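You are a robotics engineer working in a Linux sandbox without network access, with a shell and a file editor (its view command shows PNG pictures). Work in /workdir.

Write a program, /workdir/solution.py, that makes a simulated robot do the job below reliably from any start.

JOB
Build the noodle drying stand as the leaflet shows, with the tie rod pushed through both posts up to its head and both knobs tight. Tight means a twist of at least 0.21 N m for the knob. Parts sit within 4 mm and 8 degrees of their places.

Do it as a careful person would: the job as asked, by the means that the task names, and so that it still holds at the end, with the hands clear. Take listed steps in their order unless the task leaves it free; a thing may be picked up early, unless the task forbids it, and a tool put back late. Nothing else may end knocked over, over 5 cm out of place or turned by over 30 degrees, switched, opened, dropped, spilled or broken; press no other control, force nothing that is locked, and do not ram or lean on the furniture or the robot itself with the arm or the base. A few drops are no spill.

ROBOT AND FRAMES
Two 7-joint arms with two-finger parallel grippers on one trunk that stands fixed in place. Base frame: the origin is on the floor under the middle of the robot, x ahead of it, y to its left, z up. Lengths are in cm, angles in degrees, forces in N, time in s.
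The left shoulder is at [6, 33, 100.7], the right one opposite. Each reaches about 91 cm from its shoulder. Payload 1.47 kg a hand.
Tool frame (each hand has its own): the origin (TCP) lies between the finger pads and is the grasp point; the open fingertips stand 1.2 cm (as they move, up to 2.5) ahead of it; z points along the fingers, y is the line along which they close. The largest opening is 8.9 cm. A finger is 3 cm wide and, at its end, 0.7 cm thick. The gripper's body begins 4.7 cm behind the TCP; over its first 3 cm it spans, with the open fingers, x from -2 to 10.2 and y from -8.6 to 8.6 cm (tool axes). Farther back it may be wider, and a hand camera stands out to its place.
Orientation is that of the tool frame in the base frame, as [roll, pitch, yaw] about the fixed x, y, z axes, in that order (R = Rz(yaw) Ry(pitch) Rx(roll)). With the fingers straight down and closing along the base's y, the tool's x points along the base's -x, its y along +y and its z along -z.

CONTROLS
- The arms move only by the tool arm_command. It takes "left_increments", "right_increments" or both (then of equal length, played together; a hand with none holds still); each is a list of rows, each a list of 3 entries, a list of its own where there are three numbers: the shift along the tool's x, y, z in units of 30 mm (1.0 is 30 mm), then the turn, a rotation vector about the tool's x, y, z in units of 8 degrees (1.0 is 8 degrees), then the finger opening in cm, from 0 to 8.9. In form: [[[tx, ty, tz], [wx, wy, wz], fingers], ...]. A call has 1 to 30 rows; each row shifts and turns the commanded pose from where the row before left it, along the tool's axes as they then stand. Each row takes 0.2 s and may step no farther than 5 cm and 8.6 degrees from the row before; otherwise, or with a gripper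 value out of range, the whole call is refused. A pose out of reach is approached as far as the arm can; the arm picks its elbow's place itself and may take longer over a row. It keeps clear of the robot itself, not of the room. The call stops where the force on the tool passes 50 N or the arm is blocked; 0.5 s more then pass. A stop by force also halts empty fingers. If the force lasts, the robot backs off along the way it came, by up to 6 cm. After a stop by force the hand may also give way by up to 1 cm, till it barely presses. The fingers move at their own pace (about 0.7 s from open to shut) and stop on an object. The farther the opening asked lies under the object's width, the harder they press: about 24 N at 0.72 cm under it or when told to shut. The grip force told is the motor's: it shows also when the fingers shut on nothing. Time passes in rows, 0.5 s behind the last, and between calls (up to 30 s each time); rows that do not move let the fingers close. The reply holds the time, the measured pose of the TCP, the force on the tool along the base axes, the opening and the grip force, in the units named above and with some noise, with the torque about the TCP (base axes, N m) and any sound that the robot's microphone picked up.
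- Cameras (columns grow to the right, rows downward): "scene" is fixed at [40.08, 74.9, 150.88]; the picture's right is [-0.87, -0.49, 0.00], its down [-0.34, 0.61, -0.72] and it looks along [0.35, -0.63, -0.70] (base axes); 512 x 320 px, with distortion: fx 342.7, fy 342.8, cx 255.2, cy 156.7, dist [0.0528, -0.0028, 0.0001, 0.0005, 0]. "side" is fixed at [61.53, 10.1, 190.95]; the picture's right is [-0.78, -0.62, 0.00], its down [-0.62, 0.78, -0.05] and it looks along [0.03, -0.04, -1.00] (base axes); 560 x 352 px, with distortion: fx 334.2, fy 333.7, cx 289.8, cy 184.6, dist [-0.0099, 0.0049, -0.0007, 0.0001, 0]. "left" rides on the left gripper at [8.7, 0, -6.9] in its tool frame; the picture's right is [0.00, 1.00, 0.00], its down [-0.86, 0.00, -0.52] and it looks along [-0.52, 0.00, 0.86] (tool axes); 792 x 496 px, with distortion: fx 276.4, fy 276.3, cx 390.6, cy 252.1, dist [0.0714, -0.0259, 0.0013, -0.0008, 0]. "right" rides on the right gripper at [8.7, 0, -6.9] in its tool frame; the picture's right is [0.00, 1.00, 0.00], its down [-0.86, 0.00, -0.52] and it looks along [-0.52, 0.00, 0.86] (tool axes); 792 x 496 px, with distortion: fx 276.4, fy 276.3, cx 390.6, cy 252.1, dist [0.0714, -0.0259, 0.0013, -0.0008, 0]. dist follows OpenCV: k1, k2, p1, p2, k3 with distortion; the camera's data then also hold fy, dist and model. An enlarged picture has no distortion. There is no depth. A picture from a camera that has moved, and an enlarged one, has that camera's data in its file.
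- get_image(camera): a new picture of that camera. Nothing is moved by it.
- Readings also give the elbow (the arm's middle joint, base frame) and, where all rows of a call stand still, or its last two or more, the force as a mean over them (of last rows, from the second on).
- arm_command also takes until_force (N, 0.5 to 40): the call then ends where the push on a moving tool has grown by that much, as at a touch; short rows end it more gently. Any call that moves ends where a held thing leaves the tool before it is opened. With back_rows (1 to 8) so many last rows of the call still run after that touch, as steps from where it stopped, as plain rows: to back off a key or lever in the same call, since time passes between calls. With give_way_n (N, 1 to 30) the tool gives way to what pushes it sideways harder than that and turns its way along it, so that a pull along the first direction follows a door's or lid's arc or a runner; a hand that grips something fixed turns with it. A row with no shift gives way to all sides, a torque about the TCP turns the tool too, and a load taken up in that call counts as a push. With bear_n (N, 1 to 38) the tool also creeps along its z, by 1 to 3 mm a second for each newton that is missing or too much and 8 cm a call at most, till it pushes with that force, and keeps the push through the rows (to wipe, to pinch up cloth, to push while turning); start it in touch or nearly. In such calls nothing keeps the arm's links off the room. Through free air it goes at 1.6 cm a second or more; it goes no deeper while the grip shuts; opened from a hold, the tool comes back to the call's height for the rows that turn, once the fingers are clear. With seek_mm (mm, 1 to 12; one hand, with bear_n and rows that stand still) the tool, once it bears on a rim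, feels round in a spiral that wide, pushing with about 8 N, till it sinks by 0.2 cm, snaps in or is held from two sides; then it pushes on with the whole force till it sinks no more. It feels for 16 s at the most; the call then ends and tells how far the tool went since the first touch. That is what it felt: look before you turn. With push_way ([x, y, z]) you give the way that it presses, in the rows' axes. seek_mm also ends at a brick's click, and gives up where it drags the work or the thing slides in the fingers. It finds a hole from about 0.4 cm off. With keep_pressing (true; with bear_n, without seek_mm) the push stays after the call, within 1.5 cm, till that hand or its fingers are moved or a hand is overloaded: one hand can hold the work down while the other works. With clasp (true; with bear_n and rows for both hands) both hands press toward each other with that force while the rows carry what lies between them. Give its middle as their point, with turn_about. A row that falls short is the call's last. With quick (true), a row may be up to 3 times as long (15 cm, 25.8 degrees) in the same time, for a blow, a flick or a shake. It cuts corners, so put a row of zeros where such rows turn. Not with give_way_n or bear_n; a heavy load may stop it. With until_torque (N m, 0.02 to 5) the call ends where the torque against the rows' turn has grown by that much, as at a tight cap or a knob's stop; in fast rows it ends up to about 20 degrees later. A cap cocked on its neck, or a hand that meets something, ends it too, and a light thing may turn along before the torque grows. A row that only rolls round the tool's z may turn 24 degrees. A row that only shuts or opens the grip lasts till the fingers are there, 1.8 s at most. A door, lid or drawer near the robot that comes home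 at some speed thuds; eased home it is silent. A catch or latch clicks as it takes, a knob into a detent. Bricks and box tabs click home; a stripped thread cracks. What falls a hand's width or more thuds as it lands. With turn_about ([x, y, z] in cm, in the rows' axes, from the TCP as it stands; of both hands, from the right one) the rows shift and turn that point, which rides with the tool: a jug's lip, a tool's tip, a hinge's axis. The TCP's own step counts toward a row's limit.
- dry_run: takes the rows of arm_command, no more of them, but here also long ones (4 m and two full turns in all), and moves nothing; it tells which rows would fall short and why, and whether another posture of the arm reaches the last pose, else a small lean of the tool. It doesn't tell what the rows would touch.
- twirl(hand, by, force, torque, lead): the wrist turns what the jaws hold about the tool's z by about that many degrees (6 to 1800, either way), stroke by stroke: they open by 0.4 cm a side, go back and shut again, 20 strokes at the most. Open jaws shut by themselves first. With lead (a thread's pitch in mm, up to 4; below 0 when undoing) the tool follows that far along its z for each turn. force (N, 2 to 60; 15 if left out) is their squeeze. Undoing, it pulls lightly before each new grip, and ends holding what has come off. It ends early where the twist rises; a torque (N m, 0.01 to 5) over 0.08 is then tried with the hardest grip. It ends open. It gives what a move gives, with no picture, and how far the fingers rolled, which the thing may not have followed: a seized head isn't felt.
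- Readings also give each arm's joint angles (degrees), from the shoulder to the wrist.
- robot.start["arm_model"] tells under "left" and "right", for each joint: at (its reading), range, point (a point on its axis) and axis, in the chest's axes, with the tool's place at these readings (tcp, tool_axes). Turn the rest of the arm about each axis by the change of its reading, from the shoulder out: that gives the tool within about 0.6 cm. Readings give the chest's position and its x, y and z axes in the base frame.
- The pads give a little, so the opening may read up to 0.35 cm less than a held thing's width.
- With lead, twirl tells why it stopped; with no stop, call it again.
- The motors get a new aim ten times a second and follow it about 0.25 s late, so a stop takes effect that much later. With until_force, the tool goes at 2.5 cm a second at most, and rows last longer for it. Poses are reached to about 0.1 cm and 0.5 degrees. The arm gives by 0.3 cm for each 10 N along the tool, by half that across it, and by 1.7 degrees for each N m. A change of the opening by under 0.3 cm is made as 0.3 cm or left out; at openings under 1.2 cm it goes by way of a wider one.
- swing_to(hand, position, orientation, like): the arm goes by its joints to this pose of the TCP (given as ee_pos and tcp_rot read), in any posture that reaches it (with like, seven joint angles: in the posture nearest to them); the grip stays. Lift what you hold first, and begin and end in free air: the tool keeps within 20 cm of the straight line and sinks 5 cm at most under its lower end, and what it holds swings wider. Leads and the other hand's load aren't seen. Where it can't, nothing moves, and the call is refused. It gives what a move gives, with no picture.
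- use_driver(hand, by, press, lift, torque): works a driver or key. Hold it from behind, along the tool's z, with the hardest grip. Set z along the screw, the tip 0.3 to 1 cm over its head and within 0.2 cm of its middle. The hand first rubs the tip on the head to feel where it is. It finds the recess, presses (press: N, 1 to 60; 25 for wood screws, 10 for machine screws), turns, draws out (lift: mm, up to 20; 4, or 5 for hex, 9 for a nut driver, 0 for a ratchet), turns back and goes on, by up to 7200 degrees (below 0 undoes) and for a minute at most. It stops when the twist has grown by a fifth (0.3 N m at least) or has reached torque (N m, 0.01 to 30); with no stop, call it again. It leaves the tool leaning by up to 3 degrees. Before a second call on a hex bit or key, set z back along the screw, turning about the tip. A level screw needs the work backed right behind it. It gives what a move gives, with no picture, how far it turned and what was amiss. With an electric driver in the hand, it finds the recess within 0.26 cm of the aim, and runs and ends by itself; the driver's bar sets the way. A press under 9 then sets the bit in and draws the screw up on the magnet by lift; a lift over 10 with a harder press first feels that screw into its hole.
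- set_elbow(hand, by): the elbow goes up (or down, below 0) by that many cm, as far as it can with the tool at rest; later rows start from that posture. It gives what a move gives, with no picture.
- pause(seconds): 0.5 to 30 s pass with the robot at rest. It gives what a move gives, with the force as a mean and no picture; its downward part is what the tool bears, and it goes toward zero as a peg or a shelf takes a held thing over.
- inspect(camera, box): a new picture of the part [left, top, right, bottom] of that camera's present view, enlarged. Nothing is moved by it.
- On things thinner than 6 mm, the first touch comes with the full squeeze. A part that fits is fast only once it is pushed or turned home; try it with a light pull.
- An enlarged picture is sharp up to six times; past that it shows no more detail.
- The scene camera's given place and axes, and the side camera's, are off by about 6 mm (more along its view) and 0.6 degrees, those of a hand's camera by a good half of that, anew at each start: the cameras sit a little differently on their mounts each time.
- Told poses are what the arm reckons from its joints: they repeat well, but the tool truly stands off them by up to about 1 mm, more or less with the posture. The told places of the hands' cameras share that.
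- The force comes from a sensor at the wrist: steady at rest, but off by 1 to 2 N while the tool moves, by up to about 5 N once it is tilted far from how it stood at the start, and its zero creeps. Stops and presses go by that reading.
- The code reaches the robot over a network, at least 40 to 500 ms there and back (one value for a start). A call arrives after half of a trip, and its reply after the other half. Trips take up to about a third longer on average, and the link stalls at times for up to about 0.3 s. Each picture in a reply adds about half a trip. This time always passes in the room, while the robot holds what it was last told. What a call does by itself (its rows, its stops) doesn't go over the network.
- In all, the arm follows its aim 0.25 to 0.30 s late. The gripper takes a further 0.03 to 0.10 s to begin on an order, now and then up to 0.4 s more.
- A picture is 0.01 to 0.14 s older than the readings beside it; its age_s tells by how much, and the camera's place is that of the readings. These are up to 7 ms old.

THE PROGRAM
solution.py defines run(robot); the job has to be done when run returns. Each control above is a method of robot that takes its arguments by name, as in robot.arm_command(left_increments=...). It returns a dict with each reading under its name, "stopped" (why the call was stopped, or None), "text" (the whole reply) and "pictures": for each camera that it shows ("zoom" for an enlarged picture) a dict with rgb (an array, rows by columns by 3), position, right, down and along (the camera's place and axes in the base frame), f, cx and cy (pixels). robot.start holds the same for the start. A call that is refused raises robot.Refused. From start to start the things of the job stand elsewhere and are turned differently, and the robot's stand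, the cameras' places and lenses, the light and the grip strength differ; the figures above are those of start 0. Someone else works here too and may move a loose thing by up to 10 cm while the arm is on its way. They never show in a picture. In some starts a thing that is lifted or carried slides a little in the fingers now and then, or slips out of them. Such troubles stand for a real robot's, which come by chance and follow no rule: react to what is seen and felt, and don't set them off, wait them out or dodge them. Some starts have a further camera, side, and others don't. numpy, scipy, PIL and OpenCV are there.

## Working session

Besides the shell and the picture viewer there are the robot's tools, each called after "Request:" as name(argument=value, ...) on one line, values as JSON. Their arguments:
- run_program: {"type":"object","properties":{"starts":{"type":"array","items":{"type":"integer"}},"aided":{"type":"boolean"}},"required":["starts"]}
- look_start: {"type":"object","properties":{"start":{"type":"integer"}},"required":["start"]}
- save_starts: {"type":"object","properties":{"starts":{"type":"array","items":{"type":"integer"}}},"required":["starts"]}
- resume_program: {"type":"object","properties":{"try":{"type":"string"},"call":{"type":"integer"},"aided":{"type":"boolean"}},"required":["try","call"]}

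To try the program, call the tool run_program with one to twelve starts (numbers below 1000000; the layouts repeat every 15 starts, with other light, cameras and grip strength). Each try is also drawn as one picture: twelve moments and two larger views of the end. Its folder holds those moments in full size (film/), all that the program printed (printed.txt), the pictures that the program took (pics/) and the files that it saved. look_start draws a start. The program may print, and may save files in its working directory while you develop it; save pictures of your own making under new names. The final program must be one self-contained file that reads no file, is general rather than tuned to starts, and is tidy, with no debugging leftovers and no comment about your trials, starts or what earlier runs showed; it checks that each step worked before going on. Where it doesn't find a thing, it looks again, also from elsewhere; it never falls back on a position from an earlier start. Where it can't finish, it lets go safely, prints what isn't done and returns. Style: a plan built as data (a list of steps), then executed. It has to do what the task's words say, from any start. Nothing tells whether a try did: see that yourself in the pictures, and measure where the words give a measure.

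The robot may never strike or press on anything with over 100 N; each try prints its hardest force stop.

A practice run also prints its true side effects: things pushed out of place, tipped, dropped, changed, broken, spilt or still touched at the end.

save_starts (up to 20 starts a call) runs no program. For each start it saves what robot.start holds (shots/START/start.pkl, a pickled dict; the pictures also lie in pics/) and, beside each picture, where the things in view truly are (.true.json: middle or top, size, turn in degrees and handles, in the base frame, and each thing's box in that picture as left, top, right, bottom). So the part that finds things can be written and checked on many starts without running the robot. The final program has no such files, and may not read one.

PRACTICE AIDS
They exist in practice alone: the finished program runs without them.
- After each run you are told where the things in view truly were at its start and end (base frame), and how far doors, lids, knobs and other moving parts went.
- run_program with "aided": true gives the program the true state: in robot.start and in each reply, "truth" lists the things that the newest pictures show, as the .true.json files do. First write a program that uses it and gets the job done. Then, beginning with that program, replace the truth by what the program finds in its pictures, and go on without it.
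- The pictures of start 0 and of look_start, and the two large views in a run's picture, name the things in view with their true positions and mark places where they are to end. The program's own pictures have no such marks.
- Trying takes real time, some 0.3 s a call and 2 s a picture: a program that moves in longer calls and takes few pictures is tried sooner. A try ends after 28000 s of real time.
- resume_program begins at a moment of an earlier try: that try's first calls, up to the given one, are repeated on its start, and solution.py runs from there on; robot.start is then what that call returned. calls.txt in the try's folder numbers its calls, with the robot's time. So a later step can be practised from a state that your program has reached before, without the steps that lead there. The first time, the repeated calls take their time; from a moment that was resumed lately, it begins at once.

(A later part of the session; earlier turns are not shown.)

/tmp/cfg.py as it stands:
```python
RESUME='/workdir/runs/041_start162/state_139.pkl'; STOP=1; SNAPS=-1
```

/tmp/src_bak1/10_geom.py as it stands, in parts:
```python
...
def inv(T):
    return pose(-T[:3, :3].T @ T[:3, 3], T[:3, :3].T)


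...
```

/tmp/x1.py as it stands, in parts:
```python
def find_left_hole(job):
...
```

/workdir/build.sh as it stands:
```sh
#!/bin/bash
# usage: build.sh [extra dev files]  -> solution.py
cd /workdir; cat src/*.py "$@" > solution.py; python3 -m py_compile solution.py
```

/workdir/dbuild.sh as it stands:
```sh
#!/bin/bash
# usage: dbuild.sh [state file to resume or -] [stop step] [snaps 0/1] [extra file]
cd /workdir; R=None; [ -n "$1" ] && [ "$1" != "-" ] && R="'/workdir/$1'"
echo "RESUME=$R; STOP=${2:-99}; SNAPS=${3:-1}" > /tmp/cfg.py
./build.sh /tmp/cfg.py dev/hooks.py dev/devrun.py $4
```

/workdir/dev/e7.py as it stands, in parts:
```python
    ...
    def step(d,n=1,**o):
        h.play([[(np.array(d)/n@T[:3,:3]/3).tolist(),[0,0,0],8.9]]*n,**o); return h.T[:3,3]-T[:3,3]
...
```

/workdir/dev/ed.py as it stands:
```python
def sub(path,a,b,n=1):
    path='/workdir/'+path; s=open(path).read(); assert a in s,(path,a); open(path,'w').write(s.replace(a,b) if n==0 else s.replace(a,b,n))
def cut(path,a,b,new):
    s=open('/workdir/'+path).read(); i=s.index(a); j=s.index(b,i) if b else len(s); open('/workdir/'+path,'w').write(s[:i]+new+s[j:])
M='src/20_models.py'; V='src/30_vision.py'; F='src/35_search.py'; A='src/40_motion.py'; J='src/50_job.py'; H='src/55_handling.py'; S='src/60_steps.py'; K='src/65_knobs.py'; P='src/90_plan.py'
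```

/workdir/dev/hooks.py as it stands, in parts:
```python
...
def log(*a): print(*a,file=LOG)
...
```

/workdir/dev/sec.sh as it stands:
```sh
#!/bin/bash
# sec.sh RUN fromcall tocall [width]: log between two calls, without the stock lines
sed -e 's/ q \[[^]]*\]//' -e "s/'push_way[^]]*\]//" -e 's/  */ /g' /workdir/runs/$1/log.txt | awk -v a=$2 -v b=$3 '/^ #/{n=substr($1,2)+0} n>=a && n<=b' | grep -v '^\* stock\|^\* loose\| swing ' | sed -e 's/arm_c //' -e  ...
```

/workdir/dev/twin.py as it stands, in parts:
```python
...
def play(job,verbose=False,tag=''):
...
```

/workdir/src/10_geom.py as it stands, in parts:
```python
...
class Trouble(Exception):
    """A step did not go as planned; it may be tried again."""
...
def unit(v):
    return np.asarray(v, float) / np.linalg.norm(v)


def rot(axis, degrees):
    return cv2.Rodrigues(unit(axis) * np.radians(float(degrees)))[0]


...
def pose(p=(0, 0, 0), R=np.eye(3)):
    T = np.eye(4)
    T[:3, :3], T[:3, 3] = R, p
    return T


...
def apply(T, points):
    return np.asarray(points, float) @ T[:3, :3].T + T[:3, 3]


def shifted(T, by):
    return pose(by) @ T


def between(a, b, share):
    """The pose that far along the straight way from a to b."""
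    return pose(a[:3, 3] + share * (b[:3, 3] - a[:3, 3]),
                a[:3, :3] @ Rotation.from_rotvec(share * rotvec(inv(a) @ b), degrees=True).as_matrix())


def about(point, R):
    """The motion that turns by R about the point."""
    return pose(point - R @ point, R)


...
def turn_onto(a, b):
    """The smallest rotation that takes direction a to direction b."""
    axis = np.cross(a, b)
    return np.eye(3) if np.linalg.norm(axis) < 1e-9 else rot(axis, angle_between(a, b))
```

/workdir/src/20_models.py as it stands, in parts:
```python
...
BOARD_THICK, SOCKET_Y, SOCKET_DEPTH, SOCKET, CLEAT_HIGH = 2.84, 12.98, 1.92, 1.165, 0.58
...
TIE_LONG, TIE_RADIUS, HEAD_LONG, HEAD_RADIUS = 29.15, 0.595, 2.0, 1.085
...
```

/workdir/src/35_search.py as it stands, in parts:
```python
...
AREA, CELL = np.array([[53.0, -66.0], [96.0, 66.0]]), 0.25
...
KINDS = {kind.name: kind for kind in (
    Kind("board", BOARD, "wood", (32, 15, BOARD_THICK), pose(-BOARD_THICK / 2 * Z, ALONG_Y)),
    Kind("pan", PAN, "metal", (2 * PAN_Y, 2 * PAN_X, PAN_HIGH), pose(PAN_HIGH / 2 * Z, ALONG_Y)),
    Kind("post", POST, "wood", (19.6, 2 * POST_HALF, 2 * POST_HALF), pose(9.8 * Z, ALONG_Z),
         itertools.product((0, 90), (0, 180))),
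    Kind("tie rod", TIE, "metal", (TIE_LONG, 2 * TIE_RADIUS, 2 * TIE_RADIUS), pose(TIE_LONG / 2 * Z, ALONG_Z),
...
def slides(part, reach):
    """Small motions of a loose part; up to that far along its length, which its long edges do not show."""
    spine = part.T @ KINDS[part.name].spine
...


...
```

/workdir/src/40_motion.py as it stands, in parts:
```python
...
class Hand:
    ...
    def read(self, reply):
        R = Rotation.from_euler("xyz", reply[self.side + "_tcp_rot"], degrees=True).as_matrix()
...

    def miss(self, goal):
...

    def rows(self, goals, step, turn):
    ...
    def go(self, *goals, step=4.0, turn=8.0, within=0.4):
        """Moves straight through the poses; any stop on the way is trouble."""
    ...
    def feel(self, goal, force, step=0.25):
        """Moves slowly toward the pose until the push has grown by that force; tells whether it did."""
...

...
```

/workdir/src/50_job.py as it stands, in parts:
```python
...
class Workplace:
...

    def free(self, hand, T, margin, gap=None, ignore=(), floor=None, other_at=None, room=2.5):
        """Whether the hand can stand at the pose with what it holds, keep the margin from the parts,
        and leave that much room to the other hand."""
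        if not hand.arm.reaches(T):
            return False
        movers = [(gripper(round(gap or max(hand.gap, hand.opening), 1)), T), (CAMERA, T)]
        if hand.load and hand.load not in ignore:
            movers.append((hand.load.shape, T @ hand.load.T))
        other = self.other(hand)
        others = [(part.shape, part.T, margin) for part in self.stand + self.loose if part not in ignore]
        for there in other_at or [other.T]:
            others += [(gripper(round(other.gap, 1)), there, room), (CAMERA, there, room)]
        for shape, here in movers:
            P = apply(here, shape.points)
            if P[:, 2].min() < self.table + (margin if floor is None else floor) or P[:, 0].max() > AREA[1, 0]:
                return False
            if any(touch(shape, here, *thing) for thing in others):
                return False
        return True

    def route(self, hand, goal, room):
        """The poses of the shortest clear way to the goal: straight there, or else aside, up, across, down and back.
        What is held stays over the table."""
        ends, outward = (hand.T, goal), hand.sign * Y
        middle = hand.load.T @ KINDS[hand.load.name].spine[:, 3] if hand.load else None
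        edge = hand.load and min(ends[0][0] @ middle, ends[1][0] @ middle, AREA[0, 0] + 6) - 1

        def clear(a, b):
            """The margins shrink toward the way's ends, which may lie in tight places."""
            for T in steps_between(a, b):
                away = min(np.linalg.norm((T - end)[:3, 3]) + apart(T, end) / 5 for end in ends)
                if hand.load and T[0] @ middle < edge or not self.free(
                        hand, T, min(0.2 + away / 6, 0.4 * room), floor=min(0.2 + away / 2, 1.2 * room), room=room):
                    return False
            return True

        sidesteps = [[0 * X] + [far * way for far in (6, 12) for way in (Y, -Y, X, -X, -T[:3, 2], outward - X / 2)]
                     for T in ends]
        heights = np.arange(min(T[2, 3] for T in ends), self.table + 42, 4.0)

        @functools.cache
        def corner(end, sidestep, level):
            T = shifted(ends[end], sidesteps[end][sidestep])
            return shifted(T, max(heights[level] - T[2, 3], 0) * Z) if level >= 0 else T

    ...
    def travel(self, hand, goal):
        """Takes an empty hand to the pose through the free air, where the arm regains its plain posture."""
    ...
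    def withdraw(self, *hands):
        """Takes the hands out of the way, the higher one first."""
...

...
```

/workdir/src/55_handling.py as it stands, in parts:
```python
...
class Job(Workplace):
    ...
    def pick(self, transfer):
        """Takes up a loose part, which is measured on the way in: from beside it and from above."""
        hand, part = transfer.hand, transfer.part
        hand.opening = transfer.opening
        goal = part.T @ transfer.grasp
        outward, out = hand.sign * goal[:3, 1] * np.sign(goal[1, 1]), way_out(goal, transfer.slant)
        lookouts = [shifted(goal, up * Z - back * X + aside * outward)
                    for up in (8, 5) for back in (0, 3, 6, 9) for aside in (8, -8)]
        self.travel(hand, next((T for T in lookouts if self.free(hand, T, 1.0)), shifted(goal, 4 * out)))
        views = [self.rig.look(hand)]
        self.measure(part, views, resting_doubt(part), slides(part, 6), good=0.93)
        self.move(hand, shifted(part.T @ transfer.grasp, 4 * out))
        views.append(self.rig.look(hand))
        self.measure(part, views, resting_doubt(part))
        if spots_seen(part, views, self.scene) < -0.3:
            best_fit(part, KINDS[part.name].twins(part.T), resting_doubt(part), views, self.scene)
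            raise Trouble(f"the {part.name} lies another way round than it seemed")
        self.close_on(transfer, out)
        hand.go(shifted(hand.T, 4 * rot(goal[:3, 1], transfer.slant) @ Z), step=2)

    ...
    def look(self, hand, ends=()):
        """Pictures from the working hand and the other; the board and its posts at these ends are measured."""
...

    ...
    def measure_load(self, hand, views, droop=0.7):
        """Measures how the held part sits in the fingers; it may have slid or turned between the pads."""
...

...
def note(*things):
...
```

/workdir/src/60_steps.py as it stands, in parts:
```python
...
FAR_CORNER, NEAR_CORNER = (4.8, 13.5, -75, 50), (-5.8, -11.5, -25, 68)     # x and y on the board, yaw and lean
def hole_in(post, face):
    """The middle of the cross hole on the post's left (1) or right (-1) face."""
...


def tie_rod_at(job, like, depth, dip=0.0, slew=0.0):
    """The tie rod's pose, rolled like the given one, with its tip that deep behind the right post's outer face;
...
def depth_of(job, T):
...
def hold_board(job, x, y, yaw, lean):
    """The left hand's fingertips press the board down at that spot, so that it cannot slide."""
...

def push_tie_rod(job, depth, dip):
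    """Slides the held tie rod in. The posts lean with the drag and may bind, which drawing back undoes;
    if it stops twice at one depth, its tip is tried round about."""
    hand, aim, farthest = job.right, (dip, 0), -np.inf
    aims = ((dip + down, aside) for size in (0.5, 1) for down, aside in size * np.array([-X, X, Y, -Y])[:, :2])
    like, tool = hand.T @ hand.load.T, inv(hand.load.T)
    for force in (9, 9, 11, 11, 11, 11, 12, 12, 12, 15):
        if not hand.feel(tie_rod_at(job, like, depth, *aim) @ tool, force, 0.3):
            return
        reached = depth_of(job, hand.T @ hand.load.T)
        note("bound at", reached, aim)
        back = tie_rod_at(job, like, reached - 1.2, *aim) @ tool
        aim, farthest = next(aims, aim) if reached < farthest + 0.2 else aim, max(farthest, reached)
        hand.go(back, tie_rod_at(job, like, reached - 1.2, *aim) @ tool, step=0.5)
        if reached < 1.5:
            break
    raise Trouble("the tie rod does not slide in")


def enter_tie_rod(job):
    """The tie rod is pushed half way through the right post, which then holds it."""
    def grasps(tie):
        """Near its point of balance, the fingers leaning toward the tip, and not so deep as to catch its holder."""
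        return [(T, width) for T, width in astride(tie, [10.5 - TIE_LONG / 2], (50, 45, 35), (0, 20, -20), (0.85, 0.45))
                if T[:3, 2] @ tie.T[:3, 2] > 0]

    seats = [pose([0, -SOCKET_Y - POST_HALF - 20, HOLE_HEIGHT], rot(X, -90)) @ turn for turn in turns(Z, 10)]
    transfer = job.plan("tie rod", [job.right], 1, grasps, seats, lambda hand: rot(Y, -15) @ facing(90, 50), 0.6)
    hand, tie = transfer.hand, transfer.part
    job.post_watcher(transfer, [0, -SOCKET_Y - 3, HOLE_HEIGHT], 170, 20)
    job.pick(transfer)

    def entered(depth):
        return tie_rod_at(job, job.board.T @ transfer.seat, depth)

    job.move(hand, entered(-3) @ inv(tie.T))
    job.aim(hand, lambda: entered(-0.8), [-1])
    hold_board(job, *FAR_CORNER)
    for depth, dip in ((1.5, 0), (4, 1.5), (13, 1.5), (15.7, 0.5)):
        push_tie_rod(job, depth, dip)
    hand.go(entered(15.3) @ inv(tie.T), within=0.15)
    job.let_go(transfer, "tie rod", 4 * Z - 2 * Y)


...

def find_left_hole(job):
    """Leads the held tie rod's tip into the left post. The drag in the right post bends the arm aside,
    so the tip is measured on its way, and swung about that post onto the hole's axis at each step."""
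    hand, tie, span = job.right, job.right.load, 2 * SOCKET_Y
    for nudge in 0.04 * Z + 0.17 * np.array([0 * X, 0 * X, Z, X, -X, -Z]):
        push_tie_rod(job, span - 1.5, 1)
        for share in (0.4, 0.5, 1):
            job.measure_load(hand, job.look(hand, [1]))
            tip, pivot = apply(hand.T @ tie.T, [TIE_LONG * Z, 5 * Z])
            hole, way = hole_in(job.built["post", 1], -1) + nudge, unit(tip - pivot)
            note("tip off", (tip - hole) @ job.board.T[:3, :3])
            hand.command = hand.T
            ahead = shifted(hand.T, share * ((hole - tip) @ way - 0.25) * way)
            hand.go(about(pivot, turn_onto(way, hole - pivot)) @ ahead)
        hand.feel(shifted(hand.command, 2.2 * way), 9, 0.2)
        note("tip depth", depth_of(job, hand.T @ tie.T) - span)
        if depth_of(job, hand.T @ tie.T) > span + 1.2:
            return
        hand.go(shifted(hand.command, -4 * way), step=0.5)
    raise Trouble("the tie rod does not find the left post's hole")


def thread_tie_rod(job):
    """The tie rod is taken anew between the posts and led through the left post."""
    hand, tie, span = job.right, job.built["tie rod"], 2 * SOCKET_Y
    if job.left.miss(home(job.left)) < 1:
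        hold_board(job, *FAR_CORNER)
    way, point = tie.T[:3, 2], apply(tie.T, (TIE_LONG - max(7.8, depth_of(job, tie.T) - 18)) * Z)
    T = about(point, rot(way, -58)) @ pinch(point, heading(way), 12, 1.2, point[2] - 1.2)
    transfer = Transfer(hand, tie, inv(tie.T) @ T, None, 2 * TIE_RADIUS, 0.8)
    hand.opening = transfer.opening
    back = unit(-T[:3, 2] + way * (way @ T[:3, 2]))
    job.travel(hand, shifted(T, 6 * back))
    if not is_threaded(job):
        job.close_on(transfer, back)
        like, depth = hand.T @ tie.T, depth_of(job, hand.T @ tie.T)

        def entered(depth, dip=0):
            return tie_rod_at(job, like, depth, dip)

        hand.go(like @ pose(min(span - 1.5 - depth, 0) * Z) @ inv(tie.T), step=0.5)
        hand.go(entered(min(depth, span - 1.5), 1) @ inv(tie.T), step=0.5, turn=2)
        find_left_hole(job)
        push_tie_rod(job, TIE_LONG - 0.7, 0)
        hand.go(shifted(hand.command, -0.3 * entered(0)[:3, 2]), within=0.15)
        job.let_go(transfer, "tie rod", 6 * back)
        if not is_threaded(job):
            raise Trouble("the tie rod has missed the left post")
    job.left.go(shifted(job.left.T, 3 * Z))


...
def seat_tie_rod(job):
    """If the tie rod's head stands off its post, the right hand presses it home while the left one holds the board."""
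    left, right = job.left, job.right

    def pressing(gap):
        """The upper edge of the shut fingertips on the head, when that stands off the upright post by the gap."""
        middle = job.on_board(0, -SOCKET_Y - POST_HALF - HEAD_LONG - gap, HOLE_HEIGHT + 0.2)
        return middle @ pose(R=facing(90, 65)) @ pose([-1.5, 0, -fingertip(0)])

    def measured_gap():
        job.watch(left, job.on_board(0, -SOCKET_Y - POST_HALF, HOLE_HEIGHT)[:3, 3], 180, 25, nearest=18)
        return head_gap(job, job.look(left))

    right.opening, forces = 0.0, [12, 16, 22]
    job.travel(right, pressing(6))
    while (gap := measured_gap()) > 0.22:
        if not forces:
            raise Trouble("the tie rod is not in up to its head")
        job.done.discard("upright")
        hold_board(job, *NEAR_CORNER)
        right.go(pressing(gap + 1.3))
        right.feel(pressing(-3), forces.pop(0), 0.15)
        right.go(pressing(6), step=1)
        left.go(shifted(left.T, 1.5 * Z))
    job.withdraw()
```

```bash
cd /workdir && python3 - <<'E'
import sys; sys.path.insert(0,'dev')
from ed import *
# far limit
sub(J,"""    def free(self, hand, T, margin, gap=None, ignore=(), floor=None, other_at=None, room=2.5):""",
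"""    def free(self, hand, T, margin, gap=None, ignore=(), floor=None, other_at=None, room=2.5, far=AREA[1, 0]):""")
sub(J,"or P[:, 0].max() > AREA[1, 0]:","or P[:, 0].max() > far:")
sub(J,"""        What is held stays over the table.\"\"\"
        ends, outward = (hand.T, goal), hand.sign * Y
        middle = hand.load.T @ KINDS[hand.load.name].spine[:, 3] if hand.load else None
        edge = hand.load and min(ends[0][0] @ middle, ends[1][0] @ middle, AREA[0, 0] + 6) - 1
""","""        What is held stays over the table, and short of the leaflet unless it lay that far.\"\"\"
        ends, outward, load, far = (hand.T, goal), hand.sign * Y, hand.load, AREA[1, 0]
        if load:
            middle = load.T @ KINDS[load.name].spine[:, 3]
            edge = min(ends[0][0] @ middle, ends[1][0] @ middle, AREA[0, 0] + 6) - 1
            far = max(far, apply(hand.T @ load.T, load.shape.points)[:, 0].max() + 0.5)
""")
sub(J,"""                if hand.load and T[0] @ middle < edge or not self.free(
                        hand, T, min(0.2 + away / 6, 0.4 * room), floor=min(0.2 + away / 2, 1.2 * room), room=room):
""","""                margin, floor = min(0.2 + away / 6, 0.4 * room), min(0.2 + away / 2, 1.2 * room)
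                if load and T[0] @ middle < edge or not self.free(hand, T, margin, floor=floor, room=room, far=far):
""")
sub(J,"""[0 * X] + [far * way for far in (6, 12) for way in""","""[0 * X] + [size * way for size in (6, 12) for way in""")
sub(H,"slides(part, 6), good=0.93)","slides(part, 10.5), good=0.93)")
s=open(S).read()
a=s.index("def push_tie_rod"); b=s.index("def enter_tie_rod")
s=s[:a]+'''def twist_tie_rod(hand, goal):
    """Slides the held tie rod to that pose while rolling it to and fro, which keeps it from binding in the posts
    as they lean with its drag. Tells whether it got there without being forced."""
    tool, stride = inv(hand.load.T), 0.35
    for _ in range(int(2 * hand.miss(goal @ tool) / stride) + 2):
        start = hand.command @ hand.load.T
        share = stride / max(np.linalg.norm((goal - start)[:3, 3]), stride)
        hand.play(hand.rows([between(start, goal, share * i / 4) @ pose(R=rot(Z, roll)) @ tool
                             for i, roll in enumerate((8, 0, -8, 0), 1)], 1, 8.5))
        if abs(hand.force @ goal[:3, 2]) > 11:
            return False
        if share == 1:
            return True
    return False


def push_tie_rod(job, depth, dip):
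    """Slides the held tie rod straight in; if it binds, it is eased back and twisted on."""
    hand = job.right
    goal = tie_rod_at(job, hand.T @ hand.load.T, depth, dip)
    if hand.feel(goal @ inv(hand.load.T), 7, 0.3):
        note("bound at", depth_of(job, hand.T @ hand.load.T))
        hand.go(shifted(hand.T, -0.8 * goal[:3, 2]), step=0.5)
        if not twist_tie_rod(hand, goal):
            raise Trouble("the tie rod does not slide in")


'''+s[b:]
a=s.index("def find_left_hole"); b=s.index("def thread_tie_rod")
s=s[:a]+'''def pass_left_post(job):
    """Leads the held tie rod through the left post. The drag in the right post bends the arm aside,
    so the tip is measured on its way, and swung about that post onto the hole's axis at each step."""
    hand, tie, span = job.right, job.right.load, 2 * SOCKET_Y
    for nudge in 0.04 * Z + 0.15 * np.array([0 * X, Z, -X, X, 0 * X, -Z]):
        push_tie_rod(job, span - 1.5, 1)
        for share in (0.4, 0.5, 1):
            job.measure_load(hand, job.look(hand, [1]))
            tip, pivot = apply(hand.T @ tie.T, [TIE_LONG * Z, 5 * Z])
            hole, way = hole_in(job.built["post", 1], -1) + nudge, unit(tip - pivot)
            note("tip off", (tip - hole) @ job.board.T[:3, :3])
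            hand.command = hand.T
            ahead = shifted(hand.T @ tie.T, share * ((hole - tip) @ way - 0.25) * way)
            aimed = about(pivot, turn_onto(way, hole - pivot)) @ ahead
            twist_tie_rod(hand, aimed)
        twist_tie_rod(hand, aimed @ pose(2.7 * Z))
        note("tip depth", depth_of(job, hand.T @ tie.T) - span)
        if depth_of(job, hand.T @ tie.T) > span + 1.4:
            return
        hand.go(shifted(hand.command, -4 * way), step=0.5)
    raise Trouble("the tie rod does not find the left post's hole")


'''+s[b:]
open(S,'w').write(s)
sub(S,"""
        def entered(depth, dip=0):
            return tie_rod_at(job, like, depth, dip)

        hand.go(like @ pose(min(span - 1.5 - depth, 0) * Z) @ inv(tie.T), step=0.5)
        hand.go(entered(min(depth, span - 1.5), 1) @ inv(tie.T), step=0.5, turn=2)
        find_left_hole(job)
        push_tie_rod(job, TIE_LONG - 0.7, 0)
        hand.go(shifted(hand.command, -0.3 * entered(0)[:3, 2]), within=0.15)
""","""        if depth > span - 1.5:
            twist_tie_rod(hand, like @ pose((span - 1.5 - depth) * Z))
        hand.go(tie_rod_at(job, like, min(depth, span - 1.5), 1) @ inv(tie.T), step=0.5, turn=2)
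        pass_left_post(job)
        hand.go(shifted(hand.command, -0.3 * job.board.T[:3, 1]), within=0.15)
""")
E
awk 'length>120{print FILENAME": "FNR}' src/*.py; grep -n "def between" -A8 src/10_geom.py; grep -n "def nudges" -A14 src/*.py;  grep -n "def likeliest" -A22 src/*.py
```

```text
68:def between(a, b, share):
69-    """The pose that far along the straight way from a to b."""
70-    return pose(a[:3, 3] + share * (b[:3, 3] - a[:3, 3]),
71-                a[:3, :3] @ Rotation.from_rotvec(share * rotvec(inv(a) @ b), degrees=True).as_matrix())
72-
73-
74-def about(point, R):
75-    """The motion that turns by R about the point."""
76-    return pose(point - R @ point, R)
src/10_geom.py:90:def nudges(frame, shifts=(0, 0, 0), turns=(0, 0, 0), step=0.4):
src/10_geom.py-91-    """The motions on a grid that reaches so far along and about the frame's axes."""
src/10_geom.py-92-    ticks = [np.linspace(-reach, reach, 2 * round(reach / size) + 1)
src/10_geom.py-93-             for reaches, size in ((shifts, step), (turns, 3.75 * step)) for reach in reaches]
src/10_geom.py-94-    back = inv(frame)
src/10_geom.py-95-    return (frame @ twist(d) @ back for d in itertools.product(*ticks))
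src/10_geom.py-96-
src/10_geom.py-97-
src/10_geom.py-98-def heading(v):
src/10_geom.py-99-    return np.degrees(np.arctan2(v[1], v[0]))
src/10_geom.py-100-
src/10_geom.py-101-
src/10_geom.py-102-def angle_between(a, b):
src/10_geom.py-103-    return np.degrees(np.arccos(np.clip(unit(a) @ unit(b), -1, 1)))
src/10_geom.py-104-
src/30_vision.py:215:def likeliest(part, motions, views, scene, most=4):
src/30_vision.py-216-    """Of the poses to which the motions take a part, those in which its outline best divides its colour from others."""
src/30_vision.py-217-    guesses = np.array(list(motions)) @ part.T
src/30_vision.py-218-    scores = np.zeros(len(guesses))
src/30_vision.py-219-    for view in views:
src/30_vision.py-220-        T, warmth = part.pose_in(view), view.warmth - view.mount.cast
src/30_vision.py-221-        likeness = (2 - np.abs(warmth) / 0.14 if part.shape.shiny else warmth / 0.2 - 1).clip(0, 1).astype(np.float32)
src/30_vision.py-222-        P, _, outward = part.shape.outline(apply(inv(T), view.camera[:3, 3]))
src/30_vision.py-223-        rim = outward.any(1) & view.shows(apply(T, P), [other for other in scene if other is not part])
src/30_vision.py-224-        frames = T @ inv(part.T) @ guesses
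src/30_vision.py-225-        for side in (-1, 1) if rim.any() else ():
src/30_vision.py-226-            points = (P + 0.3 * side * outward)[rim][::2] @ frames[:, :3, :3].swapaxes(1, 2) + frames[:, None, :3, 3]
src/30_vision.py-227-            scores -= side * view.sample(likeness, view.project(points)).sum(1)
src/30_vision.py-228-    return list(guesses[np.argsort(-scores)[:most]])
```

```bash
cd /workdir && python3 - <<'E'
import sys; sys.path.insert(0,'dev')
from ed import *
sub(S,"""        share = stride / max(np.linalg.norm((goal - start)[:3, 3]), stride)
""","""        share = stride / max(abs((inv(goal) @ start)[2, 3]), stride)
""")
import glob,re
out=[]
for f in sorted(glob.glob('runs/03[5-9]*/log.txt')+glob.glob('runs/041*/log.txt')):
    t=open(f).read()
    m=re.search(r'===== tie rod through the right.*?===== tie rod through the left',t,re.S)
    if not m: continue
    fs=[float(x.split()[1]) for x in re.findall(r'arm_c r \[.*?\] f \[(.*?)\].*?gap 1\.[12].* (?:2\d|30) \{.until_force',m.group(0))]
    if fs: out.append((f.split('/')[1][-3:],fs[-1]))
print(out)
E
```

```text
[('107', -5.2), ('108', -4.8), ('109', -2.2), ('110', -4.6), ('111', -1.8), ('112', -2.5), ('113', -2.8), ('114', -5.5), ('115', -2.8), ('116', -4.6), ('117', -2.2), ('118', -4.9), ('119', -2.4), ('125', -2.5), ('126', -4.5), ('128', -2.5), ('120', -2.8), ('121', -3.9), ('122', -2.7), ('123', -2.6), ('124', -3.8), ('127', -5.3), ('129', -3.9), ('130', -4.8), ('131', -3.5), ('132', -1.7), ('140', -4.9), ('141', -5.1), ('150', -3.0), ('151', -2.3), ('153', -1.7), ('156', -1.9), ('159', -4.0), ('162', -4.8), ('163', -3.6), ('164', -4.8)]
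```

```bash
cd /workdir && sed -i 's/inv(hand.load.T), 7, 0.3)/inv(hand.load.T), 8, 0.3)/' src/60_steps.py; grep "=====" runs/041_start162/log.txt | head -8; grep "=====.*tie" runs/041_start16[34]/log.txt runs/039_start141/log.txt | cut -c1-110| head -20; ls runs/041_start162/state_1*; ./dbuild.sh runs/041_start162/state_$(grep "===== tie rod through the right" runs/041_start162/log.txt | sed 's/.*call \([0-9]*\).*/\1/').pkl 3 0; cat /tmp/cfg.py
```

```text
===== look over the table from call 0 t 0
===== flour pan from call 26 t 53
===== left post from call 51 t 118
===== right post from call 77 t 169
===== tie rod through the right post from call 102 t 219
===== tie rod through the left post from call 139 t 294
===== tie rod through the left post from call 216 t 417
===== tie rod up to its head from call 307 t 548
runs/041_start163/log.txt:===== tie rod through the right post from call 102 t 225
runs/041_start163/log.txt:===== tie rod through the left post from call 136 t 291
runs/041_start163/log.txt:===== tie rod up to its head from call 180 t 357
runs/041_start163/log.txt:===== tie rod still up to its head from call 494 t 1064
runs/041_start164/log.txt:===== tie rod through the right post from call 103 t 214
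runs/041_start164/log.txt:===== tie rod through the left post from call 133 t 273
runs/041_start164/log.txt:===== tie rod up to its head from call 164 t 319
runs/041_start164/log.txt:===== tie rod still up to its head from call 477 t 1019
runs/039_start141/log.txt:===== tie rod through the right post from call 102 t 220
runs/039_start141/log.txt:===== tie rod through the left post from call 133 t 279
runs/039_start141/log.txt:===== tie rod through the left post from call 190 t 389
runs/039_start141/log.txt:===== tie rod through the left post from call 222 t 457
runs/039_start141/log.txt:===== tie rod through the left post from call 254 t 525
runs/039_start141/log.txt:===== tie rod through the left post from call 286 t 590
runs/039_start141/log.txt:===== tie rod through the left post from call 320 t 660
runs/041_start162/state_102.pkl
runs/041_start162/state_139.pkl
RESUME='/workdir/runs/041_start162/state_102.pkl'; STOP=3; SNAPS=0
```

Request:
resume_program(try="041_start162", call=102, aided=true)

```text
start 162: the program ran to its end; ended at 400 s after 97 calls; force stops 0; side effects: none; picture: runs/044_start162/film.png
truly, at the start (base frame, cm): base board middle [69.5, 2.4, 75.7], turned -90.0 degrees; post middle [67.2, -20.0, 75.1], turned -90.0 degrees; notched bar middle [75.1, -31.5, 75.0], turned -86.0 degrees; post middle [68.9, -26.1, 75.1], turned -87.0 degrees; notched bar middle [69.6, -37.8, 75.0], turned -92.0 degrees; tie rod middle [80.7, -45.1, 75.8], turned -79.0 degrees; drying rod middle [74.7, 47.6, 75.8], turned -99.0 degrees; drying rod middle [74.1, 43.5, 75.8], turned -99.0 degrees; drying rod middle [73.4, 39.4, 75.8], turned -99.0 degrees; drying rod middle [72.7, 35.1, 75.8], turned -99.0 degrees; drying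 rod middle [72.0, 31.1, 75.8], turned -99.0 degrees; drying rod middle [71.3, 26.8, 75.8], turned -99.0 degrees; flour pan middle [85.6, -5.9, 75.1], turned -85.0 degrees; knob middle [56.4, 8.2, 75.1], turned -109.0 degrees; knob middle [57.4, -8.4, 75.1], turned -98.0 degrees; rod holder middle [73.0, 37.3, 74.9], turned -99.0 degrees
truly, at the end (base frame, cm): base board middle [69.5, 2.4, 75.7], turned -90.0 degrees; post middle [69.5, 15.3, 86.1], turned -90.0 degrees; notched bar middle [75.1, -31.5, 75.0], turned -86.0 degrees; post middle [69.5, -10.6, 86.1], turned -90.0 degrees; notched bar middle [69.6, -37.8, 75.0], turned -92.0 degrees; tie rod middle [69.5, 1.8, 84.3], turned 0.0 degrees; drying rod middle [74.7, 47.6, 75.8], turned -99.0 degrees; drying rod middle [74.1, 43.5, 75.8], turned -99.0 degrees; drying rod middle [73.4, 39.4, 75.8], turned -99.0 degrees; drying rod middle [72.7, 35.1, 75.8], turned -99.0 degrees; drying rod middle [72.0, 31.1, 75.8], turned -99.0 degrees; drying rod middle [71.3, 26.8, 75.8], turned -99.0 degrees; flour pan middle [69.7, 2.4, 78.0], turned -90.0 degrees; knob middle [56.4, 8.2, 75.1], turned -109.0 degrees; knob middle [57.4, -8.4, 75.1], turned -98.0 degrees
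end at call 198 t 400 cpu 8
```

```bash
cd /workdir && dev/sec.sh 044_start162 118 200 150 | grep -v "^\* board\|^\* post"; ./dbuild.sh runs/039_start141/state_133.pkl 2 0
```

```text
 #118 246s r [68.79 -32.07 86.11] f [0.1 0.4 -1.4] tq [-0.06 0.02 -0.01] gap 1.19 1 
 #119 248s l [55.44 -11. 85.28] f [-1.1 0.4 -0.3] tq [-0.07 -0.07 -0.07] gap 0.0 1 
 #120 250s l [55.43 -11. 108.04] f [-1.2 0.3 -0.1] tq [-0.07 -0.06 -0.06] gap 0.0 6 
 #122 257s l [73.88 16.75 80.65] f [-0.7 -1.2 -1.3] tq [0. -0.05 0.12] gap 0.0 16 
 #123 259s l [73.9 16.8 79.47] f [-0.5 -1.2 -0.4] tq [0.04 -0.05 0.12] gap 0.0 7 {'until_force': 3} ["stopped in row 6 (left hand): F
 #124 261s l [74.06 16.76 79.48] f [-7.6 1. 17.7] tq [-0.09 0.12 0.04] gap 0.0 3 {'bear_n': 20, 'keep_pressing': True, } 
 #125 263s r [68.82 -30.07 86.22] f [-0.1 -4. -1.2] tq [-0.03 0.01 0.01] gap 1.19 8 {'until_force': 8} 
 #126 266s r [68.79 -27.28 86.57] f [0.4 -4.7 -1.4] tq [-0.16 0.05 0.] gap 1.19 10 {'until_force': 8} 
 #127 272s r [68.78 -18.39 86.41] f [0.7 -4.7 -1.1] tq [-0.11 0.04 -0.03] gap 1.19 28 {'until_force': 8} 
 #128 275s r [68.78 -15.49 86.22] f [0.9 -4.3 -0.5] tq [-0.12 0.01 -0.05] gap 1.19 10 {'until_force': 8} 
 #129 276s r [68.63 -15.5 86.14] f [0.8 -1.4 -0.3] tq [-0.03 0. -0.03] gap 1.19 1 
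 #130 278s r [68.81 -15.95 86.08] f [0.6 0.8 0.7] tq [0.07 0.02 0.01] gap 1.19 1 
 #131 279s r [68.75 -15.96 86.01] f [0.3 0.6 -0.3] tq [-0.03 0.03 0.01] gap 2.41 1 
 #132 280s r [68.72 -18. 89.93] f [0.4 0.6 -0.3] tq [-0.03 0.04 0.01] gap 2.41 3 
===== tie rod through the left post from call 132 t 280
 #133 282s r [68.69 -18.06 107.97] f [0.3 0.3 -0.2] tq [-0.01 0.03 0.01] gap 2.81 5 
 #135 287s r [63.04 -3.46 88.24] f [0.3 0.3 0.1] tq [-0.05 0.06 -0.05] gap 2.81 5 
* tie rod 0.80 129 [-0.09 0.09 -0.01 0.18 0.17 -0.15] | est-true [0. 0.16 0.03] tie rod yaw -3.0 tilt 96
* tie [1.5 0.53 14.98 2. -6.15 -0.] hole [2.81 0.87 40.04]
 #138 291s r [66.04 -3.98 87.25] f [0.4 0.1 0.1] tq [-0.04 0.05 -0.02] gap 2.81 1 
 #139 294s r [68.2 -4.05 85.96] f [0.6 0.4 -0.3] tq [-0.04 0.03 -0.03] gap 2.81 6 {'until_force': 5} 
 #140 295s r [68.22 -4.12 85.97] f [0.6 0.5 0.1] tq [0. 0.06 -0.04] gap 1.15 1 
 #141 297s r [68.3 -3.86 85.04] f [0.5 1.3 1.8] tq [-0.02 0.07 0.] gap 1.15 4 
 #142 303s r [68.47 5.1 84.64] f [0.4 -4.9 0.6] tq [-0.23 0.02 -0.05] gap 1.15 29 {'until_force': 8} 
* tie rod 0.91 86 [-0.18 -0.03 -0.08 -0.04 0.49 -0.] | est-true [0.07 0.03 -0.06] tie rod yaw 0.0 tilt 88
* tip off [0.34 -2.09 -0.84]
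 #145 306s r [68.31 5.51 84.97] f [0.1 -4.8 0.] tq [-0.2 0.04 -0.15] gap 1.15 4 
 #146 308s r [68.2 5.88 85.25] f [0.3 -4.9 0.] tq [-0.21 0.06 -0.1] gap 1.15 4 
 #147 310s r [68.11 6.08 85.23] f [0.1 -3.7 -0.4] tq [-0.19 0.01 -0.17] gap 1.15 4 
* tie rod 0.89 80 [0.1 -0.03 -0.04 0.04 -0.22 -0.] | est-true [0.12 0.12 -0.02] tie rod yaw 0.0 tilt 90
* tip off [-0.15 -1.11 0.06]
 #150 313s r [68.25 6.36 85.24] f [0.2 -4.5 -0.3] tq [-0.18 0.03 -0.13] gap 1.15 4 
 #151 314s r [68.16 6.54 85.24] f [0.6 -4. -0.1] tq [-0.13 0.06 -0.08] gap 1.15 4 
* tie rod 0.94 83 [-0.08 0.03 0.08 0.08 0.26 0.] | est-true [0.11 0.15 0.01] tie rod yaw 0.0 tilt 90
* tip off [-0.03 -0.55 0.01]
 #154 317s r [68.21 6.79 85.22] f [0.5 -3.9 -0.3] tq [-0.1 0.05 -0.1] gap 1.15 4 
 #155 319s r [68.2 7.11 85.21] f [0.8 -4.7 -0.1] tq [-0.19 0.06 -0.07] gap 1.15 4 
 #156 320s r [68.2 7.52 85.19] f [0.5 -4.2 -0.1] tq [-0.13 0.06 -0.13] gap 1.15 4 
 #157 322s r [68.2 7.82 85.22] f [0.1 -4.7 -0.2] tq [-0.19 0.05 -0.17] gap 1.15 4 
 #158 324s r [68.21 8.21 85.19] f [0.5 -4. 0.1] tq [-0.28 0.08 -0.16] gap 1.15 4 
 #159 325s r [68.2 8.55 85.21] f [0.5 -4.3 0.] tq [-0.09 0.09 -0.09] gap 1.15 4 
 #160 327s r [68.14 8.88 85.23] f [0.6 -3.8 -0.1] tq [-0.19 0.06 -0.06] gap 1.15 4 
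 #161 329s r [68.15 9.21 85.2] f [0.8 -4.2 0.] tq [-0.24 0.08 -0.08] gap 1.15 4 
 #162 330s r [68.2 9.54 85.24] f [0.4 -3.9 0.1] tq [-0.23 0.11 -0.13] gap 1.15 4 
* tip depth 2.46
 #163 332s r [68.17 9.41 85.25] f [0.4 -0.5 0.] tq [-0.22 0.07 -0.07] gap 1.15 1 
 #164 332s r [68.22 9.36 85.25] f [0.6 0.2 -0.1] tq [-0.18 0.08 -0.07] gap 1.15 1 
 #165 334s r [68.18 9.35 85.3] f [0.8 0.3 -0.3] tq [-0.04 0.04 -0.02] gap 2.81 1 
 #166 335s r [63.15 9.34 88.54] f [1. 0.1 -0.2] tq [-0.03 0.05 0.01] gap 2.81 4 
* tie rod 0.98 237 [-0. 0. 0. 0.01 0.01 0.] | est-true [0.11 0.3 -0.04] tie rod yaw 0.0 tilt 90
* tie [-0.03 0.07 28.24 0.18 0.35 0.] hole [-0.13 0.01 26.87]
 #169 338s l [74.19 16.79 80.81] f [-1. -1.3 -1.3] tq [0.03 -0.09 0.16] gap 0.0 1 
 #170 340s l [74.22 16.71 82.3] f [-1. -1.4 -1.] tq [0.05 -0.08 0.15] gap 0.0 1 
===== tie rod up to its head from call 170 t 340
 #171 341s r [63.23 9.35 107.97] f [0.8 0.2 0.] tq [-0.04 0.08 -0.02] gap 0.0 5 
 #173 347s r [69.76 -22.52 84.23] f [0.6 0.9 -0.1] tq [-0.04 0.04 0.07] gap 0.0 6 
 #174 351s l [74.25 16.75 107.97] f [-0.9 -1.5 -1.2] tq [0.04 -0.08 0.16] gap 0.0 15 
 #176 357s l [58.68 -11.69 84.2] f [-1.5 -0.2 -0.5] tq [-0.03 -0.16 -0.02] gap 0.0 6 
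* tie rod 0.83 107 [0.05 0.05 -1.61 0.07 0.05 0.] | est-true [0.05 0.15 0.05] tie rod yaw 0.0 tilt 90
* head gap 1.61
 #179 360s l [58.68 -11.69 84.25] f [-1.4 0. -0.5] tq [-0.05 -0.15 -0.05] gap 0.0 1 
 #180 361s l [58.67 -11.68 108.03] f [-1.5 0.1 -0.4] tq [-0.05 -0.12 -0.04] gap 0.0 6 
 #181 363s l [62.11 -8.56 108.01] f [-2.4 -2. -0.9] tq [0.03 -0.21 0.3] gap 0.0 4 
 #182 366s l [62.37 -8.04 80.44] f [-1.7 -1.2 -0.6] tq [0.01 -0.15 0.21] gap 0.0 7 
 #183 368s l [62.26 -8.27 79.22] f [-1.6 -0.8 -0.2] tq [-0.03 -0.18 0.16] gap 0.0 7 {'until_force': 3} ["stopped in row 7 (left hand): F
 #184 369s l [62.33 -8.3 79.18] f [-6.9 2.7 16.9] tq [-0.05 -0.28 0.19] gap 0.0 3 {'bear_n': 20, 'keep_pressing': True, } 
 #185 371s r [69.55 -19.39 84.36] f [0.3 0.6 -0.3] tq [-0.01 0.02 0.04] gap 0.0 1 
 #186 376s r [69.74 -16.13 84.39] f [1. -2.1 0.4] tq [-0.01 0.04 0.05] gap 0.0 28 {'until_force': 12} ["stopped in row 23 (right hand): F
 #187 379s r [69.55 -22.15 84.41] f [0.4 0.6 -0.1] tq [-0.02 0.04 0.06] gap 0.0 7 
 #188 380s l [62.34 -8.32 79.19] f [-0.4 -1.2 1.6] tq [-0.03 -0.23 0.2] gap 0.0 1 
 #189 381s l [62.31 -8.27 80.47] f [-1.8 -0.7 -0.7] tq [-0.03 -0.17 0.16] gap 0.0 1 
 #190 384s l [62.37 -8.27 108.07] f [-1.7 -0.8 -0.7] tq [-0.03 -0.16 0.16] gap 0.0 7 
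 #192 387s l [58.57 -11.56 84.42] f [-1.6 -0.4 -0.3] tq [-0.04 -0.12 0.01] gap 0.0 6 
* tie rod 0.82 104 [0.12 -0.01 -0.1 0.05 -0. 0.] | est-true [0.15 0.18 0.12] tie rod yaw 0.0 tilt 90
* head gap 0.10
 #195 391s l [58.59 -11.58 108.] f [-1.7 0. -0.4] tq [-0.05 -0.13 -0.04] gap 0.0 6 
 #197 397s r [69.56 -22.19 108.02] f [0.3 0.7 0.5] tq [-0.1 0.02 0.05] gap 0.0 6 
===== left bar from call 198 t 400
```

Request:
resume_program(try="039_start141", call=133, aided=true)

```text
start 141: the program ran to its end; ended at 491 s after 114 calls; force stops 0; side effects: none; picture: runs/045_start141/film.png
truly, at the start (base frame, cm): base board middle [70.6, 1.8, 75.7], turned -94.0 degrees; post middle [65.4, -21.5, 75.1], turned -88.0 degrees; notched bar middle [70.8, -31.5, 75.0], turned -90.0 degrees; post middle [71.7, -26.5, 75.1], turned -92.0 degrees; notched bar middle [68.8, -36.9, 75.0], turned -90.0 degrees; tie rod middle [73.6, -43.6, 75.8], turned -83.0 degrees; drying rod middle [76.9, 46.3, 75.8], turned -89.0 degrees; drying rod middle [77.0, 42.2, 75.8], turned -89.0 degrees; drying rod middle [77.1, 38.0, 75.8], turned -89.0 degrees; drying rod middle [77.1, 33.7, 75.8], turned -89.0 degrees; drying rod middle [77.2, 29.6, 75.8], turned -89.0 degrees; drying rod middle [77.3, 25.3, 75.8], turned -89.0 degrees; flour pan middle [86.6, -5.8, 75.1], turned -86.0 degrees; knob middle [57.5, 5.1, 75.1], turned -85.0 degrees; knob middle [56.6, -7.2, 75.1], turned -56.0 degrees
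truly, at the end (base frame, cm): base board middle [70.6, 1.8, 75.7], turned -94.0 degrees; post middle [71.6, 14.7, 86.1], turned -94.0 degrees; notched bar middle [70.8, -31.5, 75.0], turned -90.0 degrees; post middle [69.6, -11.1, 86.1], turned -94.0 degrees; notched bar middle [68.8, -36.9, 75.0], turned -90.0 degrees; tie rod middle [70.6, 1.3, 84.3], turned -4.0 degrees; drying rod middle [76.9, 46.3, 75.8], turned -89.0 degrees; drying rod middle [77.0, 42.2, 75.8], turned -89.0 degrees; drying rod middle [77.1, 38.0, 75.8], turned -89.0 degrees; drying rod middle [77.1, 33.7, 75.8], turned -89.0 degrees; drying rod middle [77.2, 29.6, 75.8], turned -89.0 degrees; drying rod middle [77.3, 25.3, 75.8], turned -89.0 degrees; flour pan middle [70.6, 1.9, 78.0], turned -94.0 degrees; knob middle [57.5, 5.1, 75.1], turned -85.0 degrees; knob middle [56.6, -7.2, 75.1], turned -56.0 degrees
tie rod up to its head: the tie rod is not in up to its head
   at call 229
end at call 247 t 491 cpu 15
```

```bash
cd /workdir && dev/sec.sh 045_start141 143 232 150 | grep -v "^\* board\| l \["
```

```text
 #143 303s r [69.69 4.41 84.79] f [0. -7.1 1.3] tq [-0.15 0.02 0.2] gap 1.16 29 {'until_force': 8} 
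* post 0.94 187 [0.01 0.04 -0.01 -0.13 -0.06 0.33] | est-true [-0.02 -0.02 0.09] post yaw -94.0 tilt 0
* post on board [0.01 13.02 -1.93 -0.13 -0.06 0.33]
* tie rod 0.94 101 [-0.12 -0.02 -0. 0.11 0.54 0.] | est-true [-0.01 -0.02 0.04] tie rod yaw -4.0 tilt 88
* tip off [0.43 -2.19 -0.86]
 #146 306s r [69.51 4.85 85.02] f [0.2 -6.5 0.3] tq [-0.04 0.03 0.19] gap 1.16 4 
 #147 308s r [69.39 5.26 85.36] f [-0.2 -6.9 0.2] tq [-0.08 0. 0.14] gap 1.16 4 
 #148 309s r [69.39 5.46 85.35] f [-0.1 -5.6 0.] tq [0.06 0.02 0.17] gap 1.16 4 
* post 0.89 178 [0.01 0.05 -0. -0.12 -0.08 0.47] | est-true [-0.01 -0. 0.06] post yaw -94.0 tilt 0
* post on board [0.01 13.03 -1.92 -0.12 -0.08 0.47]
* tie rod 0.94 99 [-0. 0.08 -0.04 0.16 -0.04 0.] | est-true [0.05 0.04 0.08] tie rod yaw -4.0 tilt 90
* tip off [-0.14 -1.16 0.02]
 #151 312s r [69.47 5.73 85.4] f [0.1 -6.7 -0.1] tq [0.03 0. 0.22] gap 1.16 4 
 #152 314s r [69.42 5.96 85.39] f [-0.6 -5.1 -0.2] tq [0.05 0.01 0.09] gap 1.16 4 
* post 0.92 194 [0.01 0.06 -0. -0.09 -0.08 0.39] | est-true [-0.02 -0.02 0.06] post yaw -94.0 tilt 0
* post on board [0.01 13.04 -1.92 -0.09 -0.08 0.39]
* tie rod 0.96 97 [0.07 -0.05 -0.04 0.04 -0.12 -0.01] | est-true [0.01 -0.01 0.01] tie rod yaw -4.0 tilt 90
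* tip off [-0.02 -0.69 0.08]
 #155 316s r [69.48 6.27 85.35] f [0. -5.6 0.] tq [0.02 0.01 0.14] gap 1.16 4 
 #156 318s r [69.51 6.43 85.39] f [-0.5 -5.3 -0.1] tq [0.01 0.02 0.12] gap 1.16 4 
 #157 320s r [69.51 6.76 85.38] f [-0.4 -6.2 -0.1] tq [0.14 0.03 0.11] gap 1.16 4 
 #158 321s r [69.52 7.07 85.33] f [-0.3 -5.8 0.1] tq [0.02 0.02 0.1] gap 1.16 4 
 #159 323s r [69.51 7.42 85.36] f [-0.4 -5.8 0.1] tq [0.08 0.04 0.15] gap 1.16 4 
 #160 324s r [69.58 7.74 85.3] f [-0.1 -6. -0.1] tq [0.05 -0.01 0.2] gap 1.16 4 
 #161 326s r [69.61 8.1 85.35] f [0. -5.7 0.2] tq [0.12 0.06 0.12] gap 1.16 4 
 #162 328s r [69.65 8.43 85.33] f [-0.4 -5. 0.] tq [0.03 0. 0.14] gap 1.16 4 
 #163 329s r [69.61 8.71 85.29] f [-0.3 -5.4 0.4] tq [-0.13 0.03 0.08] gap 1.16 4 
 #164 331s r [69.68 8.98 85.27] f [-0.1 -5.9 0.4] tq [-0.14 0.03 0.19] gap 1.2 4 
* tip depth 2.46
 #165 332s r [69.7 8.92 85.4] f [-0.1 -4.4 -0.2] tq [0.13 0.02 0.16] gap 1.2 1 
 #166 333s r [69.64 8.91 85.39] f [0.4 -3.9 -0.1] tq [0.15 0. 0.28] gap 1.2 1 
 #167 334s r [69.66 8.88 85.39] f [0.1 -2.8 -0.1] tq [0.17 0.02 0.22] gap 1.2 1 
 #168 335s r [69.7 8.85 85.45] f [0.3 -1.7 -0.1] tq [0.13 0.01 0.23] gap 2.79 1 
 #169 336s r [64.65 9.22 88.64] f [0.4 -1.7 0.] tq [0.14 0.01 0.24] gap 2.79 4 
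* tie rod 0.99 246 [-0. 0. 0. 0.01 0. 0.] | est-true [0.02 0.17 0.1] tie rod yaw -4.0 tilt 90
* tie [-0.04 0.12 28.33 0.13 0.3 -0.] hole [-0.1 -0.06 26.9]
===== tie rod up to its head from call 173 t 340
 #174 342s r [64.74 9.28 108.2] f [0.4 -1.8 0.] tq [0.15 0.02 0.25] gap 0.0 5 
 #176 348s r [68.9 -22.98 84.38] f [1.2 0.2 0.2] tq [-0.04 0.06 0.16] gap 0.0 6 
* post 0.94 205 [-0.01 -0.05 -0.01 -2.83 -0.1 0.07] | est-true [-0.03 0.12 0.05] post yaw -94.0 tilt 3
* post on board [-0.01 -13.03 -1.93 -2.83 -0.1 0.07]
* tie rod 0.76 98 [-0.02 0.04 -1.65 -0.07 -0.1 -0.] | est-true [-0.1 -0.03 0.09] tie rod yaw -4.0 tilt 90
* head gap 1.65
 #188 373s r [69.03 -19.86 84.26] f [1.2 0.1 0.2] tq [-0.02 0.07 0.15] gap 0.0 1 
 #189 378s r [69.38 -16.73 84.33] f [1.4 -3.4 0.2] tq [0. 0.06 0.15] gap 0.0 28 {'until_force': 12} ["stopped in row 22 (right hand): F
 #190 381s r [68.76 -22.65 84.29] f [1.5 0. 0.4] tq [-0.04 0.1 0.21] gap 0.0 7 
* post 0.90 191 [0.01 -0.04 0.01 0.12 -0.08 0.02] | est-true [0.04 0.16 0.05] post yaw -94.0 tilt 0
* post on board [0.01 -13.02 -1.91 0.12 -0.08 0.02]
* tie rod 0.72 93 [0.02 0.08 -0.26 -0.01 -0.14 -0.] | est-true [-0.05 -0.02 0.01] tie rod yaw -4.0 tilt 90
* head gap 0.26
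 #204 404s r [69.09 -18.38 84.37] f [1.3 -0.1 0.2] tq [-0.01 0.08 0.18] gap 0.0 2 
 #205 409s r [69.55 -16.67 84.45] f [0.7 -3.4 0.3] tq [-0.01 0.09 0.2] gap 0.0 29 {'until_force': 16} ["stopped in row 23 (right hand): F
 #206 411s r [68.84 -22.72 84.31] f [1.6 0.5 0.9] tq [-0.11 0.09 0.2] gap 0.0 7 
* post 0.91 199 [0.01 -0.03 0. -0.04 -0.1 -0.09] | est-true [0.04 0.12 0.06] post yaw -94.0 tilt 0
* post on board [0.01 -13.01 -1.92 -0.04 -0.1 -0.09]
* tie rod 0.71 92 [0.05 -0.02 -0.24 -0.1 -0.13 0.] | est-true [-0.06 -0.05 0.12] tie rod yaw -4.0 tilt 90
* head gap 0.24
 #220 436s r [69.18 -18.4 84.35] f [1.3 -0.1 0.] tq [0.02 0.06 0.18] gap 0.0 2 
 #221 442s r [69.74 -16.62 84.44] f [-0.4 -4.2 1.2] tq [0.05 0.05 0.16] gap 0.0 29 {'until_force': 22} ["stopped in row 27 (right hand): F
 #222 444s r [68.75 -22.66 84.28] f [1.1 0.3 0.4] tq [-0.06 0.08 0.14] gap 0.0 7 
* post 0.91 196 [-0.02 -0.03 0. -0.53 -0.11 0.15] | est-true [0.02 0.21 0.06] post yaw -94.0 tilt 1
* post on board [-0.02 -13.01 -1.92 -0.53 -0.11 0.15]
* tie rod 0.71 91 [0.05 -0.04 -0.24 -0.27 -0.27 0.] | est-true [-0.09 0.02 0.15] tie rod yaw -4.0 tilt 90
* head gap 0.24
!!!!! trouble at call 229 the tie rod is not in up to its head | seat_tie_rod:1731 < carry_out:1989
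 #230 457s r [68.97 -22.62 108.14] f [1.4 0.1 0.1] tq [0. 0.07 0.19] gap 0.0 6 
```

```bash
cd /workdir && python3 - <<'E'
import sys; sys.path.insert(0,'dev')
from ed import *
s=open(S).read()
a=s.index("    right.opening, forces = 0.0")
s=s[:a]+'''    right.opening = 0.0
    job.travel(right, pressing(6))
    gap = measured_gap()
    for force, tolerance in ((12, 0.22), (16, 0.27), (22, 0.33)):
        if gap < tolerance:
            break
        job.done.discard("upright")
        hold_board(job, *NEAR_CORNER)
        right.go(pressing(gap + 1.3))
        right.feel(pressing(-3), force, 0.15)
        right.go(pressing(6), step=1)
        left.go(shifted(left.T, 1.5 * Z))
        gap = measured_gap()
    if gap > 0.4:
        raise Trouble("the tie rod is not in up to its head")
    job.withdraw()
'''
open(S,'w').write(s)
E
./dbuild.sh runs/041_start150/state_191.pkl 6 0
```

```text
(no output)
```

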